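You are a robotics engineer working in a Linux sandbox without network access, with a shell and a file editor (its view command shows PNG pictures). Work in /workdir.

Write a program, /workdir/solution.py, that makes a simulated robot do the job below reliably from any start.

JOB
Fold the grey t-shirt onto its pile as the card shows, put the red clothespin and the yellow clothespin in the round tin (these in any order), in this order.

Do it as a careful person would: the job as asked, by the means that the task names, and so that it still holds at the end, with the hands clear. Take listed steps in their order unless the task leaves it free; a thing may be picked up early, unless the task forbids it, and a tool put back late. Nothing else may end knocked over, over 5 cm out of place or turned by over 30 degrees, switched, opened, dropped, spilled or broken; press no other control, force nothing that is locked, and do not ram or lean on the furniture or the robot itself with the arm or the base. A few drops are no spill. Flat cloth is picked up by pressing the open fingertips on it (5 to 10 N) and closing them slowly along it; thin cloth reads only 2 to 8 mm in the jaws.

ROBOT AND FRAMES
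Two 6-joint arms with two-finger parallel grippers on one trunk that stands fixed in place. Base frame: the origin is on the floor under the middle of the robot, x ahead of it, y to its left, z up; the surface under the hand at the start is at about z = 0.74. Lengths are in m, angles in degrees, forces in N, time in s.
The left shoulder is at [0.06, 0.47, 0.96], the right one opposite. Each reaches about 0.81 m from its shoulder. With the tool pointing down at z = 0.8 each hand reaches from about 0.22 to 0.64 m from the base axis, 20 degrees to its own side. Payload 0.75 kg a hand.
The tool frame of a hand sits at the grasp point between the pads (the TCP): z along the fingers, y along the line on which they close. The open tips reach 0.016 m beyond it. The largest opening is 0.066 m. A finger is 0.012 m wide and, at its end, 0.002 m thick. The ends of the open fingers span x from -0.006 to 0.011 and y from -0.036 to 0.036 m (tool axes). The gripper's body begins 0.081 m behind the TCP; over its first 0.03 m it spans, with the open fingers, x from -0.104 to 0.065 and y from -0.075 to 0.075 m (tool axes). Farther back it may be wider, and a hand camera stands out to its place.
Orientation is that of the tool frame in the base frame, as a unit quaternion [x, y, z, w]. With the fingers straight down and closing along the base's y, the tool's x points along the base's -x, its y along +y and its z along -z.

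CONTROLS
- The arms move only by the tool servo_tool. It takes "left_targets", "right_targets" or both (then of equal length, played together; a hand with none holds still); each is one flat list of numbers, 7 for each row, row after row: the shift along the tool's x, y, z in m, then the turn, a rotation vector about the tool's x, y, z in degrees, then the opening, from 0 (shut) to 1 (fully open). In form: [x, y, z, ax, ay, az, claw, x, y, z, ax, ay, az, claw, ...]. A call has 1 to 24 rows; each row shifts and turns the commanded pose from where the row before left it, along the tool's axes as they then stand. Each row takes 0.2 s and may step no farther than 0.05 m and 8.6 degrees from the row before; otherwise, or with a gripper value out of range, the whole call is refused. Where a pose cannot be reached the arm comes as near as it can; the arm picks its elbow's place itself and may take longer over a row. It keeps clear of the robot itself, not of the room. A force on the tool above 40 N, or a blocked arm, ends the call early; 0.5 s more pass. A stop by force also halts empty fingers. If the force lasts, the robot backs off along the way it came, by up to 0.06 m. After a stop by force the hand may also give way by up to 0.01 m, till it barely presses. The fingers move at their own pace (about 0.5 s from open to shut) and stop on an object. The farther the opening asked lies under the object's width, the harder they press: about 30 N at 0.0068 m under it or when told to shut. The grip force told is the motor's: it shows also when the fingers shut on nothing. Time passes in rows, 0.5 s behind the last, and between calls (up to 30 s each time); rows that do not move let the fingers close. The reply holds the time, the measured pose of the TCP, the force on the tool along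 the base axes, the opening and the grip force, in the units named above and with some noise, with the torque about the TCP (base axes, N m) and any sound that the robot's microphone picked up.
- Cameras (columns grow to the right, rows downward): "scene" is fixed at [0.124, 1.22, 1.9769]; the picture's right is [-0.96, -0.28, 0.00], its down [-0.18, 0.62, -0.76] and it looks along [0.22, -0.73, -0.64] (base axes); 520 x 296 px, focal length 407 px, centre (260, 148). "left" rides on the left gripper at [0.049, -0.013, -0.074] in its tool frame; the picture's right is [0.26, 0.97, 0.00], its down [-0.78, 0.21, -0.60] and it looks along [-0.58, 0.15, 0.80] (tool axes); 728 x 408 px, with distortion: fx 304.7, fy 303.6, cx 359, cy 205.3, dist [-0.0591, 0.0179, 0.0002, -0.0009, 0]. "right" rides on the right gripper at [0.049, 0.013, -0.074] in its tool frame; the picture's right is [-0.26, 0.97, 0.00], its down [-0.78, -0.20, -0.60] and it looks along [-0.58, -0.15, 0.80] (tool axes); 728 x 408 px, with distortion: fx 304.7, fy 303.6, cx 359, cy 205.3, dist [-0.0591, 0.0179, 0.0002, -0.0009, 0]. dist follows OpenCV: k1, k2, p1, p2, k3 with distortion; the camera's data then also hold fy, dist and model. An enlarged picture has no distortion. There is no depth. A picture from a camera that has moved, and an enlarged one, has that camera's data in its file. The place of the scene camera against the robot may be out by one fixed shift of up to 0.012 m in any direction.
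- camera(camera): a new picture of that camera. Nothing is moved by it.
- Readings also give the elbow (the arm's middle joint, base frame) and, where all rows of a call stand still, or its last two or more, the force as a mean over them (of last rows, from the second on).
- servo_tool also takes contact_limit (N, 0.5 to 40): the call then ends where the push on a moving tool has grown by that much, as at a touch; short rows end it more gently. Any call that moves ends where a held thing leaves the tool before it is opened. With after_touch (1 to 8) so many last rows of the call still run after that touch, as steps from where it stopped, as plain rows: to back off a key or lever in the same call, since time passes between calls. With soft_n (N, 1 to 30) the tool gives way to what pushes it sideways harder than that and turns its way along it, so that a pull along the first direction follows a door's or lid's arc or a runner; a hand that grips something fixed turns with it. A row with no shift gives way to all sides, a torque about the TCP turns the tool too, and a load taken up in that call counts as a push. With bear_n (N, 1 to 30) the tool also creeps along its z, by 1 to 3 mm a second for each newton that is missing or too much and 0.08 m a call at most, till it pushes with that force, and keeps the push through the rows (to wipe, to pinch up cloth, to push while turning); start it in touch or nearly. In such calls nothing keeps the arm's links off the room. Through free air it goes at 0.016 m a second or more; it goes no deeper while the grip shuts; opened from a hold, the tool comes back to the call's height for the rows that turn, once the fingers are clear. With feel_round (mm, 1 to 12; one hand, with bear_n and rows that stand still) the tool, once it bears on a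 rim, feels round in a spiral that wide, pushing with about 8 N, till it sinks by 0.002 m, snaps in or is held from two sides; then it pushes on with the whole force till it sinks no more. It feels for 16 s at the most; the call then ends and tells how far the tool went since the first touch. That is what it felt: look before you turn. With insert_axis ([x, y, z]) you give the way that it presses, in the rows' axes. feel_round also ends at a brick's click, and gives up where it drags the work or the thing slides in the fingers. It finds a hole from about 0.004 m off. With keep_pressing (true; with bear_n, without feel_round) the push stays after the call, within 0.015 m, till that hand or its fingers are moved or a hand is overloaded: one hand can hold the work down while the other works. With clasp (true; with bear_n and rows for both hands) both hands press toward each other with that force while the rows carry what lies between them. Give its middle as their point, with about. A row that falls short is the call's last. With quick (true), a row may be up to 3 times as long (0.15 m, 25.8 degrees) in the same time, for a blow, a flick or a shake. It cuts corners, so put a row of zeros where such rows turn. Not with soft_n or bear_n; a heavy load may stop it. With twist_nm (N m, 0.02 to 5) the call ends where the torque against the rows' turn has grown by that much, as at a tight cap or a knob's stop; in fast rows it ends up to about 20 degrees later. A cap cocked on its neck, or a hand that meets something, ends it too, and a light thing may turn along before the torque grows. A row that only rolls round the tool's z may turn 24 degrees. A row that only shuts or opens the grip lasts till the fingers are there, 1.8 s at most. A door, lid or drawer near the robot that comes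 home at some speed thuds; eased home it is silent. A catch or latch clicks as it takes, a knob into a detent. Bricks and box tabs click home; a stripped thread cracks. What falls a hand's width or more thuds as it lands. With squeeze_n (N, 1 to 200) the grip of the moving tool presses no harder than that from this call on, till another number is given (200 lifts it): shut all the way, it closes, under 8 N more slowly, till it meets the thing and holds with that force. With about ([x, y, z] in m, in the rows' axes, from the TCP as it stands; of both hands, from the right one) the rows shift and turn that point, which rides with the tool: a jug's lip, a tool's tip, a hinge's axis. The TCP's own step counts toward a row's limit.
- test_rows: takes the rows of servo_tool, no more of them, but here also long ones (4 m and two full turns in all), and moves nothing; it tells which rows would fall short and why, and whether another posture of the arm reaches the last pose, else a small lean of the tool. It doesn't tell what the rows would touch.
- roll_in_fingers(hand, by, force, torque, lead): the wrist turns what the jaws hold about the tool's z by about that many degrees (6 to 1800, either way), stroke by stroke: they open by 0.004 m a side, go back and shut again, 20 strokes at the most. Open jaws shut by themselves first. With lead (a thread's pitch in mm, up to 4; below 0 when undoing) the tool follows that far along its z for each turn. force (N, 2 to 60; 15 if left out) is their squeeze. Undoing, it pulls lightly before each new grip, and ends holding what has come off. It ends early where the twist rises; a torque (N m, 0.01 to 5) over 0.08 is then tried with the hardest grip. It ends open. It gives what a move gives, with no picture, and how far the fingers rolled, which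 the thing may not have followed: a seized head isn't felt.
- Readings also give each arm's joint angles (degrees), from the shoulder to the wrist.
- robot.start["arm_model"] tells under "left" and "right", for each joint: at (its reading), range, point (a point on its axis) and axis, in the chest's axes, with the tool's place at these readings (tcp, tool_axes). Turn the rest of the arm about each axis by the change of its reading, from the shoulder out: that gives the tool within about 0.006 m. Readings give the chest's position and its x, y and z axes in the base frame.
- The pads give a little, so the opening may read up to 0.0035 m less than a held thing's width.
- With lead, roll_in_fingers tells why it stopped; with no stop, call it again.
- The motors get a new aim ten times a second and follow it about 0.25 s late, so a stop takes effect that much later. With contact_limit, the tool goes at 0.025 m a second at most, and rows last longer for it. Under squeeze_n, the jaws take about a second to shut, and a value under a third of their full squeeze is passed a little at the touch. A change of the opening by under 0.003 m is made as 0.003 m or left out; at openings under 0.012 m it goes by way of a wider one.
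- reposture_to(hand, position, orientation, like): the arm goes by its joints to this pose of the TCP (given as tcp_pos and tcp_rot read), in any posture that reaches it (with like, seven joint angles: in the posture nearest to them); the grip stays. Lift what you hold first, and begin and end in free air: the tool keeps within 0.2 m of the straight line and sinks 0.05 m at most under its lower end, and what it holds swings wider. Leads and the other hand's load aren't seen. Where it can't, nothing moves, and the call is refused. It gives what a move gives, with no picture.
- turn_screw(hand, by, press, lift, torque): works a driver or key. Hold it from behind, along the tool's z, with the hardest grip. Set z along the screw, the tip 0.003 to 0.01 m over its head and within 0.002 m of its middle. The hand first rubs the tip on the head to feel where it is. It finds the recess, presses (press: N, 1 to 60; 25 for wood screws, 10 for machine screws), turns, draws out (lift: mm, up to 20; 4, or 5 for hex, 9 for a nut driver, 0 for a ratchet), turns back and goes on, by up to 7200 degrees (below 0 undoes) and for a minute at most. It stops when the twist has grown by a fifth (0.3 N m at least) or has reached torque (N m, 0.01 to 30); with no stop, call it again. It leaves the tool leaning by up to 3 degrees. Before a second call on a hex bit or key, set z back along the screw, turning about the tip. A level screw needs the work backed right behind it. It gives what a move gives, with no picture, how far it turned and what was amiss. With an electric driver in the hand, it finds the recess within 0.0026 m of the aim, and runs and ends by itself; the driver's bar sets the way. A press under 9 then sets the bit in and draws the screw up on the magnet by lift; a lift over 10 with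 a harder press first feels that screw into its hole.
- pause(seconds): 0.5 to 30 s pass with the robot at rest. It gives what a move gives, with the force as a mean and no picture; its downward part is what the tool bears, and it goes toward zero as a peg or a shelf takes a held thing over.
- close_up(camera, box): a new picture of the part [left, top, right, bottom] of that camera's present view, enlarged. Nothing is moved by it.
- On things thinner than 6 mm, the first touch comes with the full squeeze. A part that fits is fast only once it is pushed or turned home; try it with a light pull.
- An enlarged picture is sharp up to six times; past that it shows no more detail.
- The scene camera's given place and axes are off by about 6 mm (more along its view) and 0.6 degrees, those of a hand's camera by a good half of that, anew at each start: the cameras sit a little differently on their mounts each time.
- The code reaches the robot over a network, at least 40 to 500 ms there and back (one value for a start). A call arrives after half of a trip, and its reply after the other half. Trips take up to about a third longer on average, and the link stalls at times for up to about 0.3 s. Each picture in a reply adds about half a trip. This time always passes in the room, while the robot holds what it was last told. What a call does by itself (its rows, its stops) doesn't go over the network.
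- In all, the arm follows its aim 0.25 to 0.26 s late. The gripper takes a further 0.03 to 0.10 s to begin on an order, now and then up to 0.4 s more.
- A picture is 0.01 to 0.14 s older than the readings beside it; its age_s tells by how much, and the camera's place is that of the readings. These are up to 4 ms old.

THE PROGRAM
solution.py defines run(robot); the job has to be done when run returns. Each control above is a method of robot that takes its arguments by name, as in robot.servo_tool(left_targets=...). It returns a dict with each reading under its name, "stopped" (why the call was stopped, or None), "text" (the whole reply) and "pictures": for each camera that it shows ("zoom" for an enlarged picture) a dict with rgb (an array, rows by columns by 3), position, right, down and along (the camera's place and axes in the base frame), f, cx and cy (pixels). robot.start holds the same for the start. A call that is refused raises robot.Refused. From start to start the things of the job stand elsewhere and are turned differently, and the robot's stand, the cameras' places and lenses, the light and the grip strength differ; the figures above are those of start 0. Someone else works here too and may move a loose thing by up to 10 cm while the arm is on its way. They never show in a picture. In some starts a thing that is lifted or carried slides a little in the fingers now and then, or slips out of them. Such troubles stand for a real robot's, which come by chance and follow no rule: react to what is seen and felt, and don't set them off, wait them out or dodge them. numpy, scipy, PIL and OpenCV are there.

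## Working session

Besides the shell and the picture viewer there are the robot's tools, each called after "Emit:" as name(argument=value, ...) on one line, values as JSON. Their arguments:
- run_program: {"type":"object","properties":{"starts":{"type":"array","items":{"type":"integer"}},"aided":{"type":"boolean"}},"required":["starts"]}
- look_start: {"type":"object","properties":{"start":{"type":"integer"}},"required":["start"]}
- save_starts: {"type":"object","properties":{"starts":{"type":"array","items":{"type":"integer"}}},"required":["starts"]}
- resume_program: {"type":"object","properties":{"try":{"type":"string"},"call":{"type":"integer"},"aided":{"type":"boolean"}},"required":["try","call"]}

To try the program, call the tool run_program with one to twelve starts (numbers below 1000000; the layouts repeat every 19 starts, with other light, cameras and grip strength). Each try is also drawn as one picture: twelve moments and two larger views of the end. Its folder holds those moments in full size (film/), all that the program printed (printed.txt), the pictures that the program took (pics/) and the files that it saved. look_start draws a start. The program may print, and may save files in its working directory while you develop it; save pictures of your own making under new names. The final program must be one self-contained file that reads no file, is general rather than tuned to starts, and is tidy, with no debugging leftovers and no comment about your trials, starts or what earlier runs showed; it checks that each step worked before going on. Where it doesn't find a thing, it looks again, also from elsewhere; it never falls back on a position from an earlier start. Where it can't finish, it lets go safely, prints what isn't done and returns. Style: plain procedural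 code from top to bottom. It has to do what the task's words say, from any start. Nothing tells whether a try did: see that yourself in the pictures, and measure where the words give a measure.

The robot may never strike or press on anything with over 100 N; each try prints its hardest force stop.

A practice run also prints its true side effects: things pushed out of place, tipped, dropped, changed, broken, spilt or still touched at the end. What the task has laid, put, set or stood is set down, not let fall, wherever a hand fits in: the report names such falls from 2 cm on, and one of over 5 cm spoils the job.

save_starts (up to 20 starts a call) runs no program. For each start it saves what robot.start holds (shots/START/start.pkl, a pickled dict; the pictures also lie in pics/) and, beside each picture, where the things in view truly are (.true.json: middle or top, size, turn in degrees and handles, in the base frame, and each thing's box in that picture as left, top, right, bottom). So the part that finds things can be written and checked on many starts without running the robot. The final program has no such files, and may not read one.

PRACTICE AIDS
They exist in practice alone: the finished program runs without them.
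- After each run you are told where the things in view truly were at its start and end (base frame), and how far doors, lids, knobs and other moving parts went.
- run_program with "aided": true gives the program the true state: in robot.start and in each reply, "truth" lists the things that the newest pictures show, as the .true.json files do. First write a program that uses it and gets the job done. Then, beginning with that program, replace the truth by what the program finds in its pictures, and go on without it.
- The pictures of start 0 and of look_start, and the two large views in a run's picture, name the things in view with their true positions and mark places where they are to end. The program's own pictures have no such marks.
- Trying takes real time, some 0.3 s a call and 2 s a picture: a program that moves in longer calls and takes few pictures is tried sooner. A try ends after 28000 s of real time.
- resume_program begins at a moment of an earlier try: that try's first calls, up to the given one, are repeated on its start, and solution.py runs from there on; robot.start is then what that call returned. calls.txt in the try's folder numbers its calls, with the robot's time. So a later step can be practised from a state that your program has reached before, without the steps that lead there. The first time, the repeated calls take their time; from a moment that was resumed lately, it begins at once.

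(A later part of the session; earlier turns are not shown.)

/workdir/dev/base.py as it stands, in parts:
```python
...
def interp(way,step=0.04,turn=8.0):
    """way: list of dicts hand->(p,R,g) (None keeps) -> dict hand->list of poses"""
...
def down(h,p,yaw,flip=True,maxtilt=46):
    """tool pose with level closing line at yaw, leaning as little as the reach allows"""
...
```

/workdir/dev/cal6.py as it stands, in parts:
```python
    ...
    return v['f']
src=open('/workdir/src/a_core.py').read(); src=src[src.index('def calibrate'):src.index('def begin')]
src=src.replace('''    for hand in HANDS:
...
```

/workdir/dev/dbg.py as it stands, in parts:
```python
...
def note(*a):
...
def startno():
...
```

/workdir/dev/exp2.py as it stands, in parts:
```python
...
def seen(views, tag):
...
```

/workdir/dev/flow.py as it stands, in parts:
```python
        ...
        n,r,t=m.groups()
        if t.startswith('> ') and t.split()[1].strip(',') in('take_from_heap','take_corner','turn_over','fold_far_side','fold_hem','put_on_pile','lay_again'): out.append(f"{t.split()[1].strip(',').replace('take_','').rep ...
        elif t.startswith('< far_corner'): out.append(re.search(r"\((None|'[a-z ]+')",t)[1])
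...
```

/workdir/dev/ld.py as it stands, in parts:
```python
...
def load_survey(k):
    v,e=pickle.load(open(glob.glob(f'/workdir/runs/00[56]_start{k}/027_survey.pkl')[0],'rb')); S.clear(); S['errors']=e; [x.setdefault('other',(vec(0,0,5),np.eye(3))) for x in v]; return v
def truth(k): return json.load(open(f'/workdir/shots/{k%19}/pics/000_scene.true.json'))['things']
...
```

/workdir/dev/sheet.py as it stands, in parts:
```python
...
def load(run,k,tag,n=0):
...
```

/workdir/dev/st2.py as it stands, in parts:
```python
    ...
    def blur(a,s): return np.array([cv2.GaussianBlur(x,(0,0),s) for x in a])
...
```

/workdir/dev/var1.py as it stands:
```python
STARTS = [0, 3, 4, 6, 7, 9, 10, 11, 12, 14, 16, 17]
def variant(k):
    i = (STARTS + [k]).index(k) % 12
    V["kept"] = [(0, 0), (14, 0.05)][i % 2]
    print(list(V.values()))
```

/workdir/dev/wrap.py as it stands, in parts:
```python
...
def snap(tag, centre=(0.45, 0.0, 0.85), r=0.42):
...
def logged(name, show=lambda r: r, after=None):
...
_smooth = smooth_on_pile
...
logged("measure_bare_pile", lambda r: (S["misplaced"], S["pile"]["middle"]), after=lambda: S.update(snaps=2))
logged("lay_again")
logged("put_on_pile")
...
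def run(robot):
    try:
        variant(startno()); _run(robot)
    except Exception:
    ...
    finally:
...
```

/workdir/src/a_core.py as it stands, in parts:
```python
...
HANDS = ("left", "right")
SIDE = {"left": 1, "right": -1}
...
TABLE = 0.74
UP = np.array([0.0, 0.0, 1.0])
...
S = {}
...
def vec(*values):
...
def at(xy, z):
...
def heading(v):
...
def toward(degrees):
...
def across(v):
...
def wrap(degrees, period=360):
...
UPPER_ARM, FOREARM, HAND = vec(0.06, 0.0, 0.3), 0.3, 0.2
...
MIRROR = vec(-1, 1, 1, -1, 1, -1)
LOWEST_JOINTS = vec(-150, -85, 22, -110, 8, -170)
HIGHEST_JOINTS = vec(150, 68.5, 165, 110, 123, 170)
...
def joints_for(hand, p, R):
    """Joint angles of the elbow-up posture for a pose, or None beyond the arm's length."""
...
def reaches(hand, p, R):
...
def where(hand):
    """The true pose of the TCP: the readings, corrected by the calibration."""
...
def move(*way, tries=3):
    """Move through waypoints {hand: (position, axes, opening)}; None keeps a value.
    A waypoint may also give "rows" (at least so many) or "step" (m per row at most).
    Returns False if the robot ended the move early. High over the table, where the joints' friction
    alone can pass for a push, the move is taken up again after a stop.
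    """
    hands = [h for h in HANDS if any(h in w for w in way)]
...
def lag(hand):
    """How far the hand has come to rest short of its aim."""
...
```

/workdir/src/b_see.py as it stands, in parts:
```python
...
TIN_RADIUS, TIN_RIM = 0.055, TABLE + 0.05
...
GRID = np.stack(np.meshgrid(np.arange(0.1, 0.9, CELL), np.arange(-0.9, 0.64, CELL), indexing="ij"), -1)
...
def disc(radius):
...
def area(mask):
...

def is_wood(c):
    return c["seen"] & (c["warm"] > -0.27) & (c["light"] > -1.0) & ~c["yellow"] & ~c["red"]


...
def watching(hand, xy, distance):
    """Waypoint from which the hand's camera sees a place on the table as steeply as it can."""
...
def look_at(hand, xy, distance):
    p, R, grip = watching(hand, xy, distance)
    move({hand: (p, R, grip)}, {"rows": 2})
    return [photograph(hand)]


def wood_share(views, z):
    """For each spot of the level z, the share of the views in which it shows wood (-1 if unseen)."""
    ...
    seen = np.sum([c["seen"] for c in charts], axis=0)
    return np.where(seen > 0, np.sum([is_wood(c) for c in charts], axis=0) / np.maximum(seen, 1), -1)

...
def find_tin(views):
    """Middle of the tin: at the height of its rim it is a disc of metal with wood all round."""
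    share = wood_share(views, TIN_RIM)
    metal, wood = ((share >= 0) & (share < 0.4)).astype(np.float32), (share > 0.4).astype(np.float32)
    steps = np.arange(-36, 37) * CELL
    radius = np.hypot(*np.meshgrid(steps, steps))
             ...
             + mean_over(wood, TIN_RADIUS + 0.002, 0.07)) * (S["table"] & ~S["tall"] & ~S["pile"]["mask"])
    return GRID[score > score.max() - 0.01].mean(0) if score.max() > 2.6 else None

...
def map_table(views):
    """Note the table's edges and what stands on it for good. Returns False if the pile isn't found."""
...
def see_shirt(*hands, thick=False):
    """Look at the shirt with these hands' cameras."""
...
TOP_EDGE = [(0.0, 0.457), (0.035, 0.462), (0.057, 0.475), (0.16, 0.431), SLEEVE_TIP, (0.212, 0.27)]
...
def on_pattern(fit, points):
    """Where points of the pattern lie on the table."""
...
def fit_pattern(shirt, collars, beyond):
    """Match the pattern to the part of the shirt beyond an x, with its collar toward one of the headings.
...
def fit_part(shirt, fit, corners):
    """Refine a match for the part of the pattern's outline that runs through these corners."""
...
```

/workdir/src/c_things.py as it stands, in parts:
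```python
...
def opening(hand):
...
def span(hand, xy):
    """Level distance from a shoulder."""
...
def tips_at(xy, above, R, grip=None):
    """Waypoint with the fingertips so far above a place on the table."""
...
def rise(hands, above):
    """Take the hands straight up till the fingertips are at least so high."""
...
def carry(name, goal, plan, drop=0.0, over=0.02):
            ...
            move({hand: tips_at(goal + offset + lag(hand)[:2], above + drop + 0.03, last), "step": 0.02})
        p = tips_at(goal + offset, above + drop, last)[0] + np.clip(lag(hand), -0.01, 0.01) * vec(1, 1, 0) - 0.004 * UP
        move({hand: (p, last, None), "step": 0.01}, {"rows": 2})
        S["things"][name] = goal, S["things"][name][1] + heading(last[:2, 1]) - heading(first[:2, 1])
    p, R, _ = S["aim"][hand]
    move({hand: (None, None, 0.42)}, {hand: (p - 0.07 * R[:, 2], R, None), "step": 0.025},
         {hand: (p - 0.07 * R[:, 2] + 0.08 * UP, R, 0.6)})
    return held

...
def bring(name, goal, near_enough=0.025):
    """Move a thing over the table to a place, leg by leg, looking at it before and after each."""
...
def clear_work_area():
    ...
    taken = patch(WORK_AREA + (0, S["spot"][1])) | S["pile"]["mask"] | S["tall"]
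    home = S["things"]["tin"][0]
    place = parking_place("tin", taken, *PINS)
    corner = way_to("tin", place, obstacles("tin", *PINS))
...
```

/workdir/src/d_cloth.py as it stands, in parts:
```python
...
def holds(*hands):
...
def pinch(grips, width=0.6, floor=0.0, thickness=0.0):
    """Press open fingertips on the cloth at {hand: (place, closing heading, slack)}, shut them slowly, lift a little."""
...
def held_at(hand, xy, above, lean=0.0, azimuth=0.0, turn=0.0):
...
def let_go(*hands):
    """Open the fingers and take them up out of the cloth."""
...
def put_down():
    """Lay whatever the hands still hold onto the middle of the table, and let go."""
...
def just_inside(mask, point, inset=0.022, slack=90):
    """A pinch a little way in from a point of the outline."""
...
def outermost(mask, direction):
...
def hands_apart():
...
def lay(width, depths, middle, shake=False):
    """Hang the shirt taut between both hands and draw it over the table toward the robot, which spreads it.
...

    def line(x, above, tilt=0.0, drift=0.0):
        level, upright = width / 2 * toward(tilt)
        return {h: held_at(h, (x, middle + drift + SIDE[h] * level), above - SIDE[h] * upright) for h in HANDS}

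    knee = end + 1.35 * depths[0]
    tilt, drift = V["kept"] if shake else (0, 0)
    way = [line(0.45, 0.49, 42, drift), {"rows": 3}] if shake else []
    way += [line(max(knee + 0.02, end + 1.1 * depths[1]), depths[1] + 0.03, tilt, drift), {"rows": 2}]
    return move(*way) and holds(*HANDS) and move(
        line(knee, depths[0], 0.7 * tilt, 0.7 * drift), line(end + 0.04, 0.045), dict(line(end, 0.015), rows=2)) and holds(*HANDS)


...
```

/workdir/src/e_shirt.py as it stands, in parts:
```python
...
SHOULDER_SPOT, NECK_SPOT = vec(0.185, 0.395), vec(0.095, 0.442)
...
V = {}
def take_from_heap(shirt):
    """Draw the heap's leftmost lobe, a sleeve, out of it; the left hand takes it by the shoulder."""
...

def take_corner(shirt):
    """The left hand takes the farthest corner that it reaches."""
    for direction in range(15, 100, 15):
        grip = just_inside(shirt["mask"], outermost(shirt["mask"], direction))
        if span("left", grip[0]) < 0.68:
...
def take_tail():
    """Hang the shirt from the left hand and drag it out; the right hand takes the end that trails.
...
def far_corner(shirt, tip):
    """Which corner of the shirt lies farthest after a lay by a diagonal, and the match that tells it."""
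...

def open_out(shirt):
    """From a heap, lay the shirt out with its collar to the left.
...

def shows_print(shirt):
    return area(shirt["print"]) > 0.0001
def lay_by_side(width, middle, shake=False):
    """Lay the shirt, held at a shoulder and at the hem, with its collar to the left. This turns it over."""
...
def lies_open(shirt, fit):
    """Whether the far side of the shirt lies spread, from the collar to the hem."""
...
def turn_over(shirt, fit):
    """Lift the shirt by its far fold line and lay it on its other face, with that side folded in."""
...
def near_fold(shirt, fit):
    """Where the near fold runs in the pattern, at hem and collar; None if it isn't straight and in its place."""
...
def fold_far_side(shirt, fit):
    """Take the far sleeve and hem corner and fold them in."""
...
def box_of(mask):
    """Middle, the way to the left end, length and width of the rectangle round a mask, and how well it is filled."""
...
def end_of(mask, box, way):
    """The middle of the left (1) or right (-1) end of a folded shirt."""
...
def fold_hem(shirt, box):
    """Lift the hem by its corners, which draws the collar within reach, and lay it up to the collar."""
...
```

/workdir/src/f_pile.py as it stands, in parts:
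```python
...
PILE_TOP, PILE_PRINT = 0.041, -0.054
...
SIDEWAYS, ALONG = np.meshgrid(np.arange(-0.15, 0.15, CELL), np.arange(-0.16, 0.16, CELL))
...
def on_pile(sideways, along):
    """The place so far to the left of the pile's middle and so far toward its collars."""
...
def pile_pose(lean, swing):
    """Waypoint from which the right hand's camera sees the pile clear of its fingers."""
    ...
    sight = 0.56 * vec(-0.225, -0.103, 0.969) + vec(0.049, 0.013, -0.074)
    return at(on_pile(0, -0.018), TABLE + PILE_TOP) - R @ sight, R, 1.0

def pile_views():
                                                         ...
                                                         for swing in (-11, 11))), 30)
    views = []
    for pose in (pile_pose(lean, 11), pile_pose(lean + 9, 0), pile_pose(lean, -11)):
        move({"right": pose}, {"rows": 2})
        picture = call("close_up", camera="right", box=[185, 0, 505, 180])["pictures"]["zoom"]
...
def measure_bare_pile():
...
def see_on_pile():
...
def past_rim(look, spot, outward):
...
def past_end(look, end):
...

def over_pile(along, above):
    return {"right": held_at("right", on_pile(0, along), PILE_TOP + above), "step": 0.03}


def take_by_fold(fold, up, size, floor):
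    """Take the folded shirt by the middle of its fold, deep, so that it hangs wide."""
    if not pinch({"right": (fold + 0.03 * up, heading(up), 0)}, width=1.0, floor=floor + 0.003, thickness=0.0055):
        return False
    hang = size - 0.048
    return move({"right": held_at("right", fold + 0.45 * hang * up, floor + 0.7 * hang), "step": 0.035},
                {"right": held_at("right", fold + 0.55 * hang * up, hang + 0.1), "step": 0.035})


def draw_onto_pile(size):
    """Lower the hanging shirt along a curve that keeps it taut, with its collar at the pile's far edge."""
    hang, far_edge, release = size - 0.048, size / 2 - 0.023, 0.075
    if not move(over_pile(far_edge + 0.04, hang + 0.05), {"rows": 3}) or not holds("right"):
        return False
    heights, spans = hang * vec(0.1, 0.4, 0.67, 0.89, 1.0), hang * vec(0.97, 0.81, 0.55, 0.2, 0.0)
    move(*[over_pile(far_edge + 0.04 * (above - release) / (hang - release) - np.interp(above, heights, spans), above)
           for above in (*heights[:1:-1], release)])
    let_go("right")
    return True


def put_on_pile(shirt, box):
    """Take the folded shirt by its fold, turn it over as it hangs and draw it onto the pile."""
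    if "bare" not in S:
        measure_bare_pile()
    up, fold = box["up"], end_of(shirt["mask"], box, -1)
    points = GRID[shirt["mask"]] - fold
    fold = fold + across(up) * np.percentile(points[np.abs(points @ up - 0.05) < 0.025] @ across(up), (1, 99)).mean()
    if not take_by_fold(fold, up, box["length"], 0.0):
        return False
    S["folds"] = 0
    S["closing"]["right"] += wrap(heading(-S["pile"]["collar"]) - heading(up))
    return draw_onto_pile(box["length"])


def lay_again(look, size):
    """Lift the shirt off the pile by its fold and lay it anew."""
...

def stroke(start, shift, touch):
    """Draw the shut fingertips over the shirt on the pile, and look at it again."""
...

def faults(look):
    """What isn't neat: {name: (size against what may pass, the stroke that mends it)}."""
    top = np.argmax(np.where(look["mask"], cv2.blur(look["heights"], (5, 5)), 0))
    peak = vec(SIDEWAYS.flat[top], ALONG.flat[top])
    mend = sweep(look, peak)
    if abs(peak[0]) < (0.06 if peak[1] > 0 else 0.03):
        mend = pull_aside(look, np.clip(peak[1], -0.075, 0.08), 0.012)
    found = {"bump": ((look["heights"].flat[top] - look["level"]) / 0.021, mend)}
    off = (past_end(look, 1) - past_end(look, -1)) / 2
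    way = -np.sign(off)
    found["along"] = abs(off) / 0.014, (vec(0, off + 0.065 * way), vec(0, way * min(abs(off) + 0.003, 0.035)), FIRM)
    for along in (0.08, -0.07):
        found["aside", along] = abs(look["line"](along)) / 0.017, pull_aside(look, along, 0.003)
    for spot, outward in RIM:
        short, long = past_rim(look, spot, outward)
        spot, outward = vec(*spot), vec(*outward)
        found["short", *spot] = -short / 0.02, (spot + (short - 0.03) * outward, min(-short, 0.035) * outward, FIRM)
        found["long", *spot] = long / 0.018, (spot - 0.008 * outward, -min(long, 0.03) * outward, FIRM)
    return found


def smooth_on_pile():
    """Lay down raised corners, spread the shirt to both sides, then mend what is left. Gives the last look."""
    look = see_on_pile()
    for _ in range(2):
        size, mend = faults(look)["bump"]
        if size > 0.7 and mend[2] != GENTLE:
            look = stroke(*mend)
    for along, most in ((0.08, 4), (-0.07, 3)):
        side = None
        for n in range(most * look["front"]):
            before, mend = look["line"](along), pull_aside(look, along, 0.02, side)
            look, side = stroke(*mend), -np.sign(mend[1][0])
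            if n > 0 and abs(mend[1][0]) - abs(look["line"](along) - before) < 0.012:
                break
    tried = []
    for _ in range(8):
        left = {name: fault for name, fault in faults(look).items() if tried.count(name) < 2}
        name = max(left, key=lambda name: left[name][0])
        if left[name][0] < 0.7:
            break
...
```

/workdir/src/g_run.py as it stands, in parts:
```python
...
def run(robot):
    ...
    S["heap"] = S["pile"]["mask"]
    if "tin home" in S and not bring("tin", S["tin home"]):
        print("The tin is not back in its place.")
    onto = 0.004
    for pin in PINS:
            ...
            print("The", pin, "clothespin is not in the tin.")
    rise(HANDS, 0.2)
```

```bash
cd /workdir; python - <<'E'
import re
def sub(f,a,b):
    t=open(f).read(); assert t.count(a)==1,(f,a,t.count(a)); open(f,'w').write(t.replace(a,b))
f='src/a_core.py'
sub(f,"LOWEST_JOINTS = vec(-150, -85, 22,","LOWEST_JOINTS = vec(-150, -85, 25,")
sub(f,'''    Returns False if the robot ended the move early. High over the table, where the joints' friction
    alone can pass for a push, the move is taken up again after a stop.
''','''    Returns False if the robot ended the move early. High over the table, where the joints' friction
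    can pass for a push and the arm may be stretched, the move is taken up again after such a stop.
''')
sub(f,'''            pushed = re.match(r"stopped in row (\\d+).*force", reply["stopped"] or "")
            if pushed and tries > 1 and all(S["aim"][h][0][2] > TABLE + 0.2 for h in hands):
                return move(*way[batch[min(int(pushed[1]), len(batch)) - 1]["waypoint"]:], tries=tries - 1)
''','''            halt = re.search(r"row (\\d+).*(force|stretched|at its end)", reply["stopped"] or reply["text"])
            if halt and tries > 1 and all(S["aim"][h][0][2] > TABLE + 0.2 for h in hands):
                return move(*way[batch[min(int(halt[1]), len(batch)) - 1]["waypoint"]:], tries=tries - 1)
''')
f='src/b_see.py'
sub(f,'''def is_wood(c):
    return c["seen"] & (c["warm"] > -0.27) & (c["light"] > -1.0) & ~c["yellow"] & ~c["red"]
''','''def is_wood(c, darkest=-1.0):
    return c["seen"] & (c["warm"] > -0.27) & (c["light"] > darkest) & ~c["yellow"] & ~c["red"]
''')
sub(f,'def wood_share(views, z):','def wood_share(views, z, darkest=-1.0):')
sub(f,'np.sum([is_wood(c) for c in charts], axis=0) / np.maximum(seen, 1), -1)','np.sum([is_wood(c, darkest) for c in charts], axis=0) / np.maximum(seen, 1), -1)')
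sub(f,'''    share = wood_share(views, TIN_RIM)
    metal, wood = ((share >= 0) & (share < 0.4)).astype(np.float32), (share > 0.4).astype(np.float32)
''','''    share = wood_share(views, TIN_RIM, darkest=-0.55)
    metal, wood = (share >= 0) & (share < 0.4), np.where(share < 0, 0.5, share > 0.4)
''')
sub(f,'score.max() > 2.6 else','score.max() > 2.62 else')
sub(f,'''    p, R, grip = watching(hand, xy, distance)
    move({hand: (p, R, grip)}, {"rows": 2})
''','''    move({hand: watching(hand, xy, distance)}, {"rows": 2})
''')
f='src/c_things.py'
sub(f,'''        p = tips_at(goal + offset, above + drop, last)[0] + np.clip(lag(hand), -0.01, 0.01) * vec(1, 1, 0) - 0.004 * UP
''','''        p = tips_at(goal + offset, above + drop - 0.003, last)[0] + np.clip(lag(hand), -0.01, 0.01)
''')
sub(f,'''    p, R, _ = S["aim"][hand]
    move({hand: (None, None, 0.42)}, {hand: (p - 0.07 * R[:, 2], R, None), "step": 0.025},
         {hand: (p - 0.07 * R[:, 2] + 0.08 * UP, R, 0.6)})
''','''    p = S["aim"][hand][0]
    move({hand: (None, None, 0.38)}, {hand: (p + 0.07 * UP, None, None), "step": 0.025}, {hand: (p + 0.14 * UP, None, 0.6)})
''')
f='src/d_cloth.py'
sub(f,'''    def line(x, above, tilt=0.0, drift=0.0):
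        level, upright = width / 2 * toward(tilt)
        return {h: held_at(h, (x, middle + drift + SIDE[h] * level), above - SIDE[h] * upright) for h in HANDS}

    knee = end + 1.35 * depths[0]
    tilt, drift = V["kept"] if shake else (0, 0)
    way = [line(0.45, 0.49, 42, drift), {"rows": 3}] if shake else []
    way += [line(max(knee + 0.02, end + 1.1 * depths[1]), depths[1] + 0.03, tilt, drift), {"rows": 2}]
    return move(*way) and holds(*HANDS) and move(
        line(knee, depths[0], 0.7 * tilt, 0.7 * drift), line(end + 0.04, 0.045), dict(line(end, 0.015), rows=2)) and holds(*HANDS)
''','''    def line(x, above, tilt=0.0):
        level, upright = width / 2 * toward(tilt)
        return {h: held_at(h, (x, middle + SIDE[h] * level), above - SIDE[h] * upright) for h in HANDS}

    knee = end + 1.35 * depths[0]
    lift = [line(0.45, 0.49, 42), {"rows": 3}] if shake else []
    lift += [line(max(knee + 0.02, end + 1.1 * depths[1]), depths[1] + 0.03), {"rows": 2}]
    draw = [line(knee, depths[0]), line(end + 0.04, 0.045), dict(line(end, 0.015), rows=2)]
    return all(move(*way) and holds(*HANDS) for way in (lift, draw))
''')
f='src/e_shirt.py'
sub(f,"V = {}\n","")
sub(f,'''def take_corner(shirt):
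    """The left hand takes the farthest corner that it reaches."""
    for direction in range(15, 100, 15):
''','''def take_corner(shirt, first):
    """The left hand takes the outermost corner in a direction, or the next one to the left that it reaches."""
    for direction in range(first, first + 90, 15):
''')
t=open(f).read(); a=t.index('def open_out'); b=t.index('def shows_print')
t=t[:a]+'''def shoulder_grip(shirt, fit, by_neck):
    """A pinch on the far shoulder: by the neck, or else as far out toward the sleeve as the left hand reaches."""
    side = vec(np.sign(fit["up"][1]), 1)
    fit = fit_part(shirt, fit, side * TOP_EDGE)
    spots = on_pattern(fit, side * np.linspace(NECK_SPOT if by_neck else SHOULDER_SPOT, NECK_SPOT, 8))
    return spots[np.argmin(np.maximum(span("left", spots), 0.685))], heading(fit["up"]) + 90, 90


def open_out(shirt):
    """From a heap, lay the shirt out with its collar to the left.

    Hung by a shoulder it trails the opposite hem corner. Laid by these two it shows the other hem
    corner or the other sleeve. Laid by a shoulder and the hem corner below it, it lies open.
    Every third time it is begun from another corner, so that a tangle isn't made over and over.
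    """
    S["spreadings"] += 1
    heap = area(shirt["mask"]) < 0.055
    if not (take_from_heap(shirt) if heap else take_corner(shirt, 15 if S["spreadings"] % 3 != 1 else 105)):
        return
    for n in range(3):
        width = take_tail()
        if width is None or not lay(width, (0.24, 0.31), S["spot"][1] - 0.04 * (heap and n == 0)):
            return
        let_go("right")
        shirt = see_shirt("right")
        if shirt is None or not holds("left"):
            return
        tip = outermost(shirt["mask"], 0)
        corner, fit = far_corner(shirt, tip)
        S["face up"] = corner != "hem" and shows_print(shirt)
        if corner == "hem":
            grips = {"right": just_inside(shirt["mask"], tip)}
        else:
            let_go("left")
            shirt = see_shirt(*HANDS) or shirt
            grips = {"left": just_inside(shirt["mask"], outermost(shirt["mask"], 15))}
        if corner == "own sleeve":
            grips["left"] = shoulder_grip(shirt, fit, by_neck=False)
        if corner == "other sleeve":
            # The loose hem corner must stay out of the pinch and off the line between the hands.
            # Where much of the print shows, it lies underneath.
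            grips = {"left": shoulder_grip(shirt, fit, by_neck=area(shirt["print"]) > 0.002),
                     "right": just_inside(shirt["mask"], outermost(shirt["mask"], -110))}
        if not pinch(grips):
            return
        if "right" in grips:
            lay_by_side(hands_apart(), S["spot"][1], shake=corner == "hem")
            return


'''+t[b:]
open(f,'w').write(t)

f='src/f_pile.py'
sub(f,"at(on_pile(0, -0.018), TABLE + PILE_TOP)","at(on_pile(0, -0.028), TABLE + PILE_TOP)")
t=open(f).read(); a=t.index('def over_pile'); b=t.index('def stroke')
t=t[:a]+'''def over_pile(along, above):
    return {"right": held_at("right", on_pile(0, along), PILE_TOP + above), "step": 0.03}


def put_on_pile(shirt, box):
    """Take the folded shirt deep by the middle of its fold, turn it over as it hangs and draw it onto the pile."""
    if "bare" not in S:
        measure_bare_pile()
    up, fold = box["up"], end_of(shirt["mask"], box, -1)
    points = GRID[shirt["mask"]] - fold
    fold = fold + across(up) * np.percentile(points[np.abs(points @ up - 0.05) < 0.025] @ across(up), (1, 99)).mean()
    if not pinch({"right": (fold + 0.03 * up, heading(up), 0)}, width=1.0, floor=0.003, thickness=0.0055):
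        return False
    S["folds"], hang = 0, box["length"] - 0.048
    if not move({"right": held_at("right", fold + 0.45 * hang * up, 0.7 * hang), "step": 0.035},
                {"right": held_at("right", fold + 0.55 * hang * up, hang + 0.1), "step": 0.035}):
        return False
    S["closing"]["right"] += wrap(heading(-S["pile"]["collar"]) - heading(up))
    far_edge, release = box["length"] / 2 - 0.018, 0.075
    if not move(over_pile(far_edge + 0.035, hang + 0.05), {"rows": 3}) or not holds("right"):
        return False
    # The thicker the wad in the fingers, the less of the shirt hangs down. The curve keeps that part taut.
    hang -= np.clip(13 * (opening("right") - 0.007), -0.006, 0.018)
    heights, spans = hang * vec(0.1, 0.4, 0.67, 0.89, 1.0), hang * vec(0.97, 0.81, 0.55, 0.2, 0.0)
    move(*[over_pile(far_edge + 0.035 * (above - release) / (hang - release) - np.interp(above, heights, spans), above)
           for above in (*heights[:1:-1], release)])
    let_go("right")
    return True


def take_off_pile(look):
    """Lift the shirt clear of the pile, to fold it anew."""
    spot = on_pile(*np.clip(np.dstack([SIDEWAYS, ALONG])[look["mask"]].mean(0), -0.06, 0.06))
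    if not pinch({"right": (spot, heading(S["pile"]["collar"]), 90)}, width=0.85, floor=PILE_TOP + 0.003):
        return False
    del S["bare"]
    move({"right": held_at("right", spot, 0.5), "step": 0.035})
    return True


'''+t[b:]
a=t.index('def faults')
t=t[:a]+'''def faults(look):
    """What isn't neat: {name: (size against what the card lets pass, the stroke that mends it or None)}."""
    heights = cv2.morphologyEx(look["heights"], cv2.MORPH_OPEN, disc(0.008)) * look["mask"]
    top = np.argmax(cv2.blur(heights, (7, 7)))
    peak = vec(SIDEWAYS.flat[top], ALONG.flat[top])
    mend = sweep(look, peak)
    if abs(peak[0]) < (0.06 if peak[1] > 0 else 0.03) and look["front"]:
        mend = pull_aside(look, np.clip(peak[1], -0.075, 0.08), 0.012)
    found = {"bump": ((heights.max() - look["level"]) / 0.019, mend)}
    off = (past_end(look, 1) - past_end(look, -1)) / 2
    way = -np.sign(off)
    found["along"] = abs(off) / 0.016, (vec(0, off + 0.065 * way), vec(0, way * min(abs(off) + 0.008, 0.035)), FIRM)
    for along in (0.08, -0.07):
        off = abs(look["line"](along))
        found["aside", along] = off / 0.016, pull_aside(look, along, 0.4 * off)
    for spot, outward in RIM:
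        short, long = past_rim(look, spot, outward)
        spot, outward = vec(*spot), vec(*outward)
        found["short", *spot] = -short / 0.02, (spot + (short - 0.03) * outward, min(-short, 0.035) * outward, FIRM)
        found["long", *spot] = long / 0.02, None
    return found


def smooth_on_pile(look):
    """Lay down raised corners, spread the shirt to both sides, then mend what is left. Gives the last look."""
    for _ in range(3):
        size, mend = faults(look)["bump"]
        if size > 0.75 and mend[2] != GENTLE:
            look = stroke(*mend)
    for along, more in ((0.08, 0.02), (-0.07, 0.018), (0.015, 0.012)):
        if look["front"]:
            mend = pull_aside(look, along, more)
            look = stroke(*mend)
            look = stroke(*pull_aside(look, along, 0.8 * more, -np.sign(mend[1][0])))
    tried = []
    for _ in range(6):
        left = {name: fault for name, fault in faults(look).items() if fault[1] and tried.count(name) < 2}
        name = max(left, key=lambda name: left[name][0])
        if left[name][0] < 0.72:
            break
        tried.append(name)
        look = stroke(*left[name][1])
    return look


def worst_fault(look):
    return max(size for size, _ in faults(look).values()) if look["front"] else np.inf


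def fold_shirt():
    """Spread the shirt, fold it as the card shows and put it on its pile. Each step goes by what is seen."""
    S["face up"], S["folds"], S["spreadings"] = False, 0, 0
    for steps_left in range(16, 0, -1):
        put_down()
        shirt = see_shirt(*HANDS, thick=S["folds"] == 3)
        if shirt is None:
            look = see_on_pile() if "bare" in S else None
            if look is None or area(look["mask"]) < 0.005 or not take_off_pile(look):
                return False
            continue
        box, fit = box_of(shirt["mask"]), fit_pattern(shirt, range(70, 115, 2), S["spot"][0] + 0.08)
        S["face up"] |= shows_print(shirt)
        folds = 0 if shows_print(shirt) else S["folds"]
        if folds == 3 and 0.21 < box["length"] < 0.28 and box["width"] < 0.245 and box["full"] > 0.82:
            look = see_on_pile() if put_on_pile(shirt, box) else None
            if look is not None and area(look["mask"]) > 0.02:
                look = smooth_on_pile(look)
                if worst_fault(look) < 1.35 or steps_left < 7 or not take_off_pile(look):
                    return worst_fault(look) < 1.1
        elif folds >= 2 and 0.42 < box["length"] < 0.5 and 0.17 < box["width"] < 0.235 and box["full"] > 0.88:
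            fold_hem(shirt, box)
        elif folds >= 1 and near_fold(shirt, fit) is not None:
            fold_far_side(shirt, fit)
        elif lies_open(shirt, fit):
            turn_over(shirt, fit)
        else:
            S["folds"] = 0
            open_out(shirt)
    return False
'''
open(f,'w').write(t)
f='src/g_run.py'
sub(f,'''    if "tin home" in S and not bring("tin", S["tin home"]):
        print("The tin is not back in its place.")
''','''    bring("tin", S["tin home"])
''')
sub(f,'''    rise(HANDS, 0.2)''','''    if not bring("tin", S["tin home"], near_enough=0.035):
        print("The tin is not back in its place.")
    rise(HANDS, 0.2)''')
f='src/c_things.py'
sub(f,'''    home = S["things"]["tin"][0]
    place = parking''','''    home = S["tin home"] = S["things"]["tin"][0]
    place = parking''')
E
grep -n "spreadings" src/*.py
```

```text
src/e_shirt.py:93:    S["spreadings"] += 1
src/e_shirt.py:95:    if not (take_from_heap(shirt) if heap else take_corner(shirt, 15 if S["spreadings"] % 3 != 1 else 105)):
src/f_pile.py:250:    S["face up"], S["folds"], S["spreadings"] = False, 0, 0
```

```bash
cd /workdir; sed -i 's/found\["short", \*spot\]/found[("short", *spot)]/; s/found\["long", \*spot\]/found[("long", *spot)]/' src/f_pile.py
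python - <<'E'
t=open('dev/wrap.py').read()
t=t.replace('logged("lay_again")','''logged("take_off_pile", after=lambda: S.update(taken=1))
_worst = worst_fault
def worst_fault(look):
    r = _worst(look); note("worst", r)
    return 2.0 if startno() in REDO and not S.get("taken") else r
_open_out = open_out
def open_out(shirt):
    if S.get("taken") and startno() in REDO:
        snap("pile", at(S["pile"]["middle"], 0.78), 0.3); raise RuntimeError("enough")
    return _open_out(shirt)''')
t=t.replace('''def smooth_on_pile():
    r = _smooth();''','''def smooth_on_pile(look):
    r = _smooth(look);''').replace('variant(startno()); ','')
open('dev/wrap.py','w').write(t)
open('dev/var1.py','w').write('REDO = (20, 27, 34)\n')
E
sed -i "s/'lay_again'/'take_off_pile'/" dev/flow.py
dev/build.sh src/[a-g]_*.py dev/dbg.py dev/wrap.py dev/var1.py; cat dev/fake2.py; cat dev/fk3.py
```

```text
"""dry run with real survey data and scripted perception"""
import sys; sys.path.insert(0,'/workdir/dev')
from fake import *
import glob
k=int(sys.argv[1]); d=f'/tmp/fake_start{k}'; os.makedirs(d,exist_ok=True); os.chdir(d)
if os.path.exists('notes.txt'): os.remove('notes.txt')
V,E=pickle.load(open(glob.glob(f'/workdir/runs/00[56]_start{k%19}/027_survey.pkl')[0],'rb'))
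S=sol.S
for x in V: x.setdefault('other',(np.array([0,0,5.]),np.eye(3)))
def survey():
    for q in sol.SURVEY: sol.views_from(q)
    S['errors']=E; sol.map_table(V); S['things']={n:sol.find_thing(V[4:],n) for n in sol.SIZE}; S['heap']=sol.find_shirt(V[-2:])['mask']
    S['errors']={h:np.zeros(12) for h in E}; return []
sol.survey=survey
sol.find_thing0=sol.find_thing
def ft(views,n): return sol.find_thing0(views,n) if len(views)>4 else S['things'][n]
sol.find_thing=ft
sol.opening=lambda h:0.01
sol.keep=lambda *a:None
exec(open(sys.argv[2]).read())
f=Fake(k); sol.run(f); report(f); jumps(f); print(open('notes.txt').read() if len(sys.argv)>3 else ''.join(l for l in open('notes.txt') if not l.startswith('#') or 'Trace' in l))
step=[0]
def shirt_of(mask,pr=False):
    return {'mask':mask,'print':mask if pr else mask&False,'chart':{'seen':np.ones_like(mask)}}
def pat(collar,hem,x0): return sol.patch(sol.on_pattern({'hem':np.array(hem),'up':sol.toward(collar)},sol.PATTERN))&(sol.GRID[...,0]>x0)
def see_shirt(*hands,thick=False):
    sol.move({h: sol.posture(h, sol.OVERVIEW) for h in hands}, {"rows": 1})
    e,m=S['spot']; xc=e+.092; P=lambda *p:sol.patch(np.array(p))
    if sys._getframe(1).f_code.co_name=='take_from_heap': return shirt_of(P((.38,.09),(.5,-.2),(.55,0)))
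    seq=[lambda:shirt_of(S['heap']),lambda:shirt_of(P((.4,-.01),(.5,.3),(.35,.3))),
         lambda:shirt_of(pat(130,(e+.14,m-.23),e),True),
         lambda:shirt_of(pat(97,(e+.15,m-.21),e),True),lambda:shirt_of(pat(90,(xc,m-.226),xc-.104)),
         lambda:shirt_of(pat(90,(xc,m-.226),xc-.104)&(sol.GRID[...,0]<xc+.104)),
         lambda:shirt_of(P((xc-.1,m-.22),(xc+.1,m-.22),(xc+.1,m+.03),(xc-.1,m+.03)))]
    step[0]+=1; return seq[step[0]-1]()
sol.see_shirt=see_shirt
sol.snap=lambda *a:None
sol.opening=lambda h:min(f.op[h],0.066) if f.op[h]>0 else 0.008
sol.is_in_tin=lambda p:True

RR=pickle.load(open('/workdir/dev/reliefs.pkl','rb')); cnt=[0]
def relief(views):
    cnt[0]+=1; return RR[0] if cnt[0]==1 else RR[1+(cnt[0]-2)%7]
sol.relief=relief
```

```bash
cd /workdir; for k in 0 20 5 27 13 15 18 2; do (timeout 550 python dev/fake2.py $k /workdir/dev/fk3.py > /tmp/f$k.txt 2>&1 &) ; done; sleep 100; for i in $(seq 40); do pgrep -f fake2.py >/dev/null || break; sleep 5; done; for k in 0 20 5 27 13 15 18 2; do echo "== $k"; tail -12 /tmp/f$k.txt | cut -c1-200; done; grep -E "stroke|worst|take_off" /tmp/fake_start20/notes.txt | cut -c1-150
```

```text
== 0
1321 right [ 0.19  -0.479  1.213] [-14. -42.  94.   7. 114. -22.] [ 25. -47.  98.  -8. 113.   8.]
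1363 right [ 0.19  -0.479  1.213] [-14. -42.  94.   7. 114. -22.] [ 25. -47.  98.  -8. 113.   8.]
1403 right [ 0.19  -0.479  1.213] [-14. -42.  94.   7. 114. -22.] [ 25. -47.  98.  -8. 113.   8.]
1458 right [ 0.19  -0.479  1.213] [-14. -42.  94.   7. 114. -22.] [ 25. -47.  98.  -8. 113.   8.]
1502 right [ 0.19  -0.479  1.213] [-14. -42.  94.   7. 114. -22.] [ 25. -47.  98.  -8. 113.   8.]
1549 right [ 0.19  -0.479  1.213] [-14. -42.  94.   7. 114. -22.] [ 25. -47.  98.  -8. 113.   8.]
1603 right [ 0.19  -0.479  1.213] [-14. -42.  94.   7. 114. -22.] [ 25. -47.  98.  -8. 113.   8.]
1646 right [ 0.19  -0.479  1.213] [-14. -42.  94.   7. 114. -22.] [ 25. -47.  98.  -8. 113.   8.]
1688 right [ 0.19  -0.479  1.213] [-14. -42.  94.   7. 114. -22.] [ 25. -47.  98.  -8. 113.   8.]
       [0., 0.],
       [0., 0.]]), array([ 0.4144, -0.4828]))

== 20
    ~~~~^^^^^^^
  File "/workdir/solution.py", line 1578, in run
    if not fold_shirt():
           ~~~~~~~~~~^^
  File "/workdir/solution.py", line 1655, in g
    r = f(*a, **k)
  File "/workdir/solution.py", line 1542, in fold_shirt
    shirt = see_shirt(*HANDS, thick=S["folds"] == 3)
  File "<string>", line 14, in see_shirt
IndexError: list index out of range


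== 5
The shirt is not folded onto its pile.
sim time 670.7999999999992 rows 2358 least gap 0.164 at row 1010 largest joint step 27.2
       [0., 0.],
       [0., 0.]]), array([ 0.438 , -0.6323]))

== 27
    ~~~~^^^^^^^
  File "/workdir/solution.py", line 1578, in run
    if not fold_shirt():
           ~~~~~~~~~~^^
  File "/workdir/solution.py", line 1655, in g
    r = f(*a, **k)
  File "/workdir/solution.py", line 1542, in fold_shirt
    shirt = see_shirt(*HANDS, thick=S["folds"] == 3)
  File "<string>", line 14, in see_shirt
IndexError: list index out of range


== 13
The shirt is not folded onto its pile.
sim time 600.0 rows 2084 least gap 0.161 at row 902 largest joint step 27.3
       [0., 0.],
       [0., 0.]]), array([ 0.4941, -0.5684]))

== 15
1306 right [ 0.169 -0.528  1.211] [-44. -42.  95.  11. 116. -47.] [-11. -50.  99.  -2. 113. -21.]
1348 right [ 0.169 -0.528  1.211] [-44. -42.  95.  11. 116. -47.] [-11. -50.  99.  -2. 113. -21.]
1388 right [ 0.169 -0.528  1.211] [-44. -42.  95.  11. 116. -47.] [-11. -50.  99.  -2. 113. -21.]
1443 right [ 0.169 -0.528  1.211] [-44. -42.  95.  11. 116. -47.] [-11. -50.  99.  -2. 113. -21.]
1486 right [ 0.169 -0.528  1.211] [-44. -42.  95.  11. 116. -47.] [-11. -50.  99.  -2. 113. -21.]
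1533 right [ 0.169 -0.528  1.211] [-44. -42.  95.  11. 116. -47.] [-11. -50.  99.  -2. 113. -21.]
1587 right [ 0.169 -0.528  1.211] [-44. -42.  95.  11. 116. -47.] [-11. -50.  99.  -2. 113. -21.]
1630 right [ 0.169 -0.528  1.211] [-44. -42.  95.  11. 116. -47.] [-11. -50.  99.  -2. 113. -21.]
1672 right [ 0.169 -0.528  1.211] [-44. -42.  95.  11. 116. -47.] [-11. -50.  99.  -2. 113. -21.]
       [0., 0.],
       [0., 0.]]), array([ 0.3934, -0.5655]))

== 18
The shirt is not folded onto its pile.
sim time 542.2 rows 1875 least gap 0.161 at row 822 largest joint step 27.3
       [0., 0.],
       [0., 0.]]), array([ 0.4103, -0.5841]))

== 2
The shirt is not folded onto its pile.
sim time 647.7999999999994 rows 2243 least gap 0.161 at row 1010 largest joint step 27.3
       [0., 0.],
       [0., 0.]]), array([ 0.4752, -0.6674]))

#137 t=316 real=21 stroke [-0.0085  0.0075 -0.0915 -0.0915  0.03    0.      0.023   0.    ]
#145 t=330 real=21 stroke [-0.0482 -0.0222 -0.0518 -0.0518  0.026   0.      0.019   0.    ]
#153 t=343 real=21 stroke [-0.0402 -0.0362 -0.0598 -0.0598  0.024   0.      0.017   0.    ]
#162 t=357 real=22 stroke [-0.0297  0.08   -0.0353  0.      0.011   1.      0.011   1.    ]
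#171 t=370 real=22 stroke [0.0411 0.08   0.0199 0.     0.011  1.     0.011  1.    ]
#180 t=383 real=22 stroke [-0.0337 -0.07   -0.0293  0.      0.011   1.      0.011   1.    ]
#189 t=396 real=22 stroke [ 0.0456 -0.07    0.0144  0.      0.011   1.      0.011   1.    ]
#198 t=409 real=22 stroke [-0.0325  0.015  -0.0245  0.      0.011   1.      0.011   1.    ]
#207 t=422 real=22 stroke [0.0493 0.015  0.0096 0.     0.011  1.     0.011  1.    ]
#216 t=434 real=22 stroke [-0.045 -0.056  0.    -0.032  0.006  2.5    0.006  2.5  ]
#225 t=450 real=23 stroke [-0.0297  0.08   -0.0215  0.      0.011   1.      0.011   1.    ]
#234 t=464 real=23 stroke [-0.037 -0.047 -0.063 -0.063  0.022  0.     0.015  0.   ]
#243 t=478 real=23 stroke [-0.045 -0.072  0.    -0.016  0.006  2.5    0.006  2.5  ]
#252 t=493 real=23 stroke [-0.04   0.05  -0.034  0.     0.006  2.5    0.006  2.5  ]
#261 t=507 real=23 stroke [ 0.0097 -0.07   -0.05    0.      0.011   1.      0.011   1.    ]
#270 t=520 real=24 worst 1.263157894736841
#270 t=520 real=24 > take_off_pile
#273 t=531 real=24 < take_off_pile True
```

```bash
cd /workdir; cat > /tmp/pp.py <<'E'
import sys; sys.path.insert(0,'/workdir/dev')
from big import *
for k in range(19):
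    V,E=pickle.load(open(glob.glob(f'/workdir/runs/00[56]_start{k}/027_survey.pkl')[0],'rb'))
    for x in V: x.setdefault('other',(np.array([0,0,5.]),np.eye(3)))
    S.clear(); S['errors']=E; map_table(V)
    out=[]
    for lo in (0,-10):
        lean = next((lean for lean in range(lo, 30, 2) if all(reaches("right", *pile_pose(lean, swing)[:2]) for swing in (-11, 11))), 30)
        P=[pile_pose(lean, 11), pile_pose(lean + 9, 0), pile_pose(lean, -11)]
        out.append((lean,[(int(1000*span('right',p-HAND*R[:,2])),int(joints_for('right',p,R)[0]),int(joints_for('right',p,R)[4]),int(reaches('right',p,R))) for p,R,_ in P]))
    print(k,S['pile']['middle'].round(2),round(heading(S['pile']['collar'])),*out)
E
python /tmp/pp.py
```

```text
0 [ 0.41 -0.48] -3 (8, [(179, -35, 122, 1), (55, 24, 113, 1), (210, 42, 121, 1)]) (8, [(179, -35, 122, 1), (55, 24, 113, 1), (210, 42, 121, 1)])
1 [ 0.41 -0.66] 12 (6, [(289, -68, 122, 1), (137, -54, 109, 1), (235, -12, 120, 1)]) (6, [(289, -68, 122, 1), (137, -54, 109, 1), (235, -12, 120, 1)])
2 [ 0.47 -0.68] 23 (8, [(336, -63, 120, 1), (187, -50, 102, 1), (277, -16, 117, 1)]) (8, [(336, -63, 120, 1), (187, -50, 102, 1), (277, -16, 117, 1)])
3 [ 0.43 -0.61] 24 (8, [(282, -62, 119, 1), (127, -51, 107, 1), (218, -4, 117, 1)]) (8, [(282, -62, 119, 1), (127, -51, 107, 1), (218, -4, 117, 1)])
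4 [ 0.39 -0.71] 5 (4, [(321, -70, 125, 1), (172, -55, 109, 1), (273, -21, 123, 1)]) (4, [(321, -70, 125, 1), (172, -55, 109, 1), (273, -21, 123, 1)])
5 [ 0.44 -0.62] -9 (8, [(235, -55, 119, 1), (97, -24, 107, 1), (230, 9, 118, 1)]) (8, [(235, -55, 119, 1), (97, -24, 107, 1), (230, 9, 118, 1)])
6 [ 0.41 -0.46] 4 (6, [(198, -31, 123, 1), (68, 16, 114, 1), (219, 42, 123, 1)]) (6, [(198, -31, 123, 1), (68, 16, 114, 1), (219, 42, 123, 1)])
7 [ 0.44 -0.61] 6 (6, [(271, -53, 121, 1), (126, -32, 108, 1), (243, 3, 120, 1)]) (6, [(271, -53, 121, 1), (126, -32, 108, 1), (243, 3, 120, 1)])
8 [ 0.39 -0.56] 0 (6, [(205, -54, 124, 1), (56, -21, 114, 1), (196, 22, 123, 1)]) (6, [(205, -54, 124, 1), (56, -21, 114, 1), (196, 22, 123, 1)])
9 [ 0.49 -0.53] -17 (6, [(273, -26, 120, 1), (163, 6, 106, 1), (307, 24, 121, 1)]) (6, [(273, -26, 120, 1), (163, 6, 106, 1), (307, 24, 121, 1)])
10 [ 0.43 -0.72] 29 (8, [(353, -71, 121, 1), (202, -60, 103, 1), (282, -27, 117, 1)]) (8, [(353, -71, 121, 1), (202, -60, 103, 1), (282, -27, 117, 1)])
11 [ 0.49 -0.51] 16 (6, [(288, -36, 121, 1), (150, -13, 106, 1), (270, 16, 120, 1)]) (6, [(288, -36, 121, 1), (150, -13, 106, 1), (270, 16, 120, 1)])
12 [ 0.4  -0.51] 16 (6, [(219, -48, 123, 1), (66, -26, 114, 1), (192, 25, 123, 1)]) (6, [(219, -48, 123, 1), (66, -26, 114, 1), (192, 25, 123, 1)])
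13 [ 0.48 -0.56] -9 (6, [(267, -35, 120, 1), (145, -4, 107, 1), (283, 18, 120, 1)]) (6, [(267, -35, 120, 1), (145, -4, 107, 1), (283, 18, 120, 1)])
14 [ 0.45 -0.57] 5 (4, [(282, -44, 124, 1), (143, -21, 110, 1), (267, 9, 123, 1)]) (4, [(282, -44, 124, 1), (143, -21, 110, 1), (267, 9, 123, 1)])
15 [ 0.39 -0.57] -6 (8, [(183, -57, 122, 1), (39, -11, 113, 1), (187, 26, 122, 1)]) (8, [(183, -57, 122, 1), (39, -11, 113, 1), (187, 26, 122, 1)])
16 [ 0.54 -0.47] 0 (6, [(313, -18, 121, 1), (197, 6, 104, 1), (331, 26, 122, 1)]) (6, [(313, -18, 121, 1), (197, 6, 104, 1), (331, 26, 122, 1)])
17 [ 0.46 -0.63] -4 (6, [(281, -50, 121, 1), (145, -25, 106, 1), (270, 3, 120, 1)]) (6, [(281, -50, 121, 1), (145, -25, 106, 1), (270, 3, 120, 1)])
18 [ 0.41 -0.57] -16 (10, [(170, -52, 119, 1), (45, 13, 111, 1), (200, 30, 119, 1)]) (10, [(170, -52, 119, 1), (45, 13, 111, 1), (200, 30, 119, 1)])
```

```bash
cd /workdir; python - <<'E'
f='src/f_pile.py'; t=open(f).read()
a='''    views = []
    for pose in (pile_pose(lean, 11), pile_pose(lean + 9, 0), pile_pose(lean, -11)):
'''
b='''    # Over a near pile, more lean would bring the wrist right above the shoulder.
    views, more = [], 9 if span("right", S["pile"]["middle"]) > 0.39 else 5
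    for pose in (pile_pose(lean, 11), pile_pose(lean + more, 0), pile_pose(lean, -11)):
'''
assert a in t; open(f,'w').write(t.replace(a,b))
E
sed -i 's/^LIMIT = .*/LIMIT = 4800/' dev/wrap.py
dev/build.sh src/[a-g]_*.py dev/dbg.py dev/wrap.py dev/var1.py; for k in 0 15; do (timeout 550 python dev/fake2.py $k /workdir/dev/fk3.py > /tmp/f$k.txt 2>&1 &) ; done; sleep 20; for i in $(seq 40); do pgrep -f fake2.py >/dev/null || break; sleep 3; done; for k in 0 15; do echo "== $k"; tail -6 /tmp/f$k.txt | cut -c1-200; done; rm -rf old/src019; cp -r src old/src019
```

```text
== 0
The shirt is not folded onto its pile.
sim time 546.8000000000002 rows 1902 least gap 0.161 at row 839 largest joint step 27.3
       [0., 0.],
       [0., 0.]]), array([ 0.4144, -0.4828]))

== 15
The shirt is not folded onto its pile.
sim time 539.2 rows 1856 least gap 0.161 at row 820 largest joint step 27.3
       [0., 0.],
       [0., 0.]]), array([ 0.3934, -0.5655]))
```

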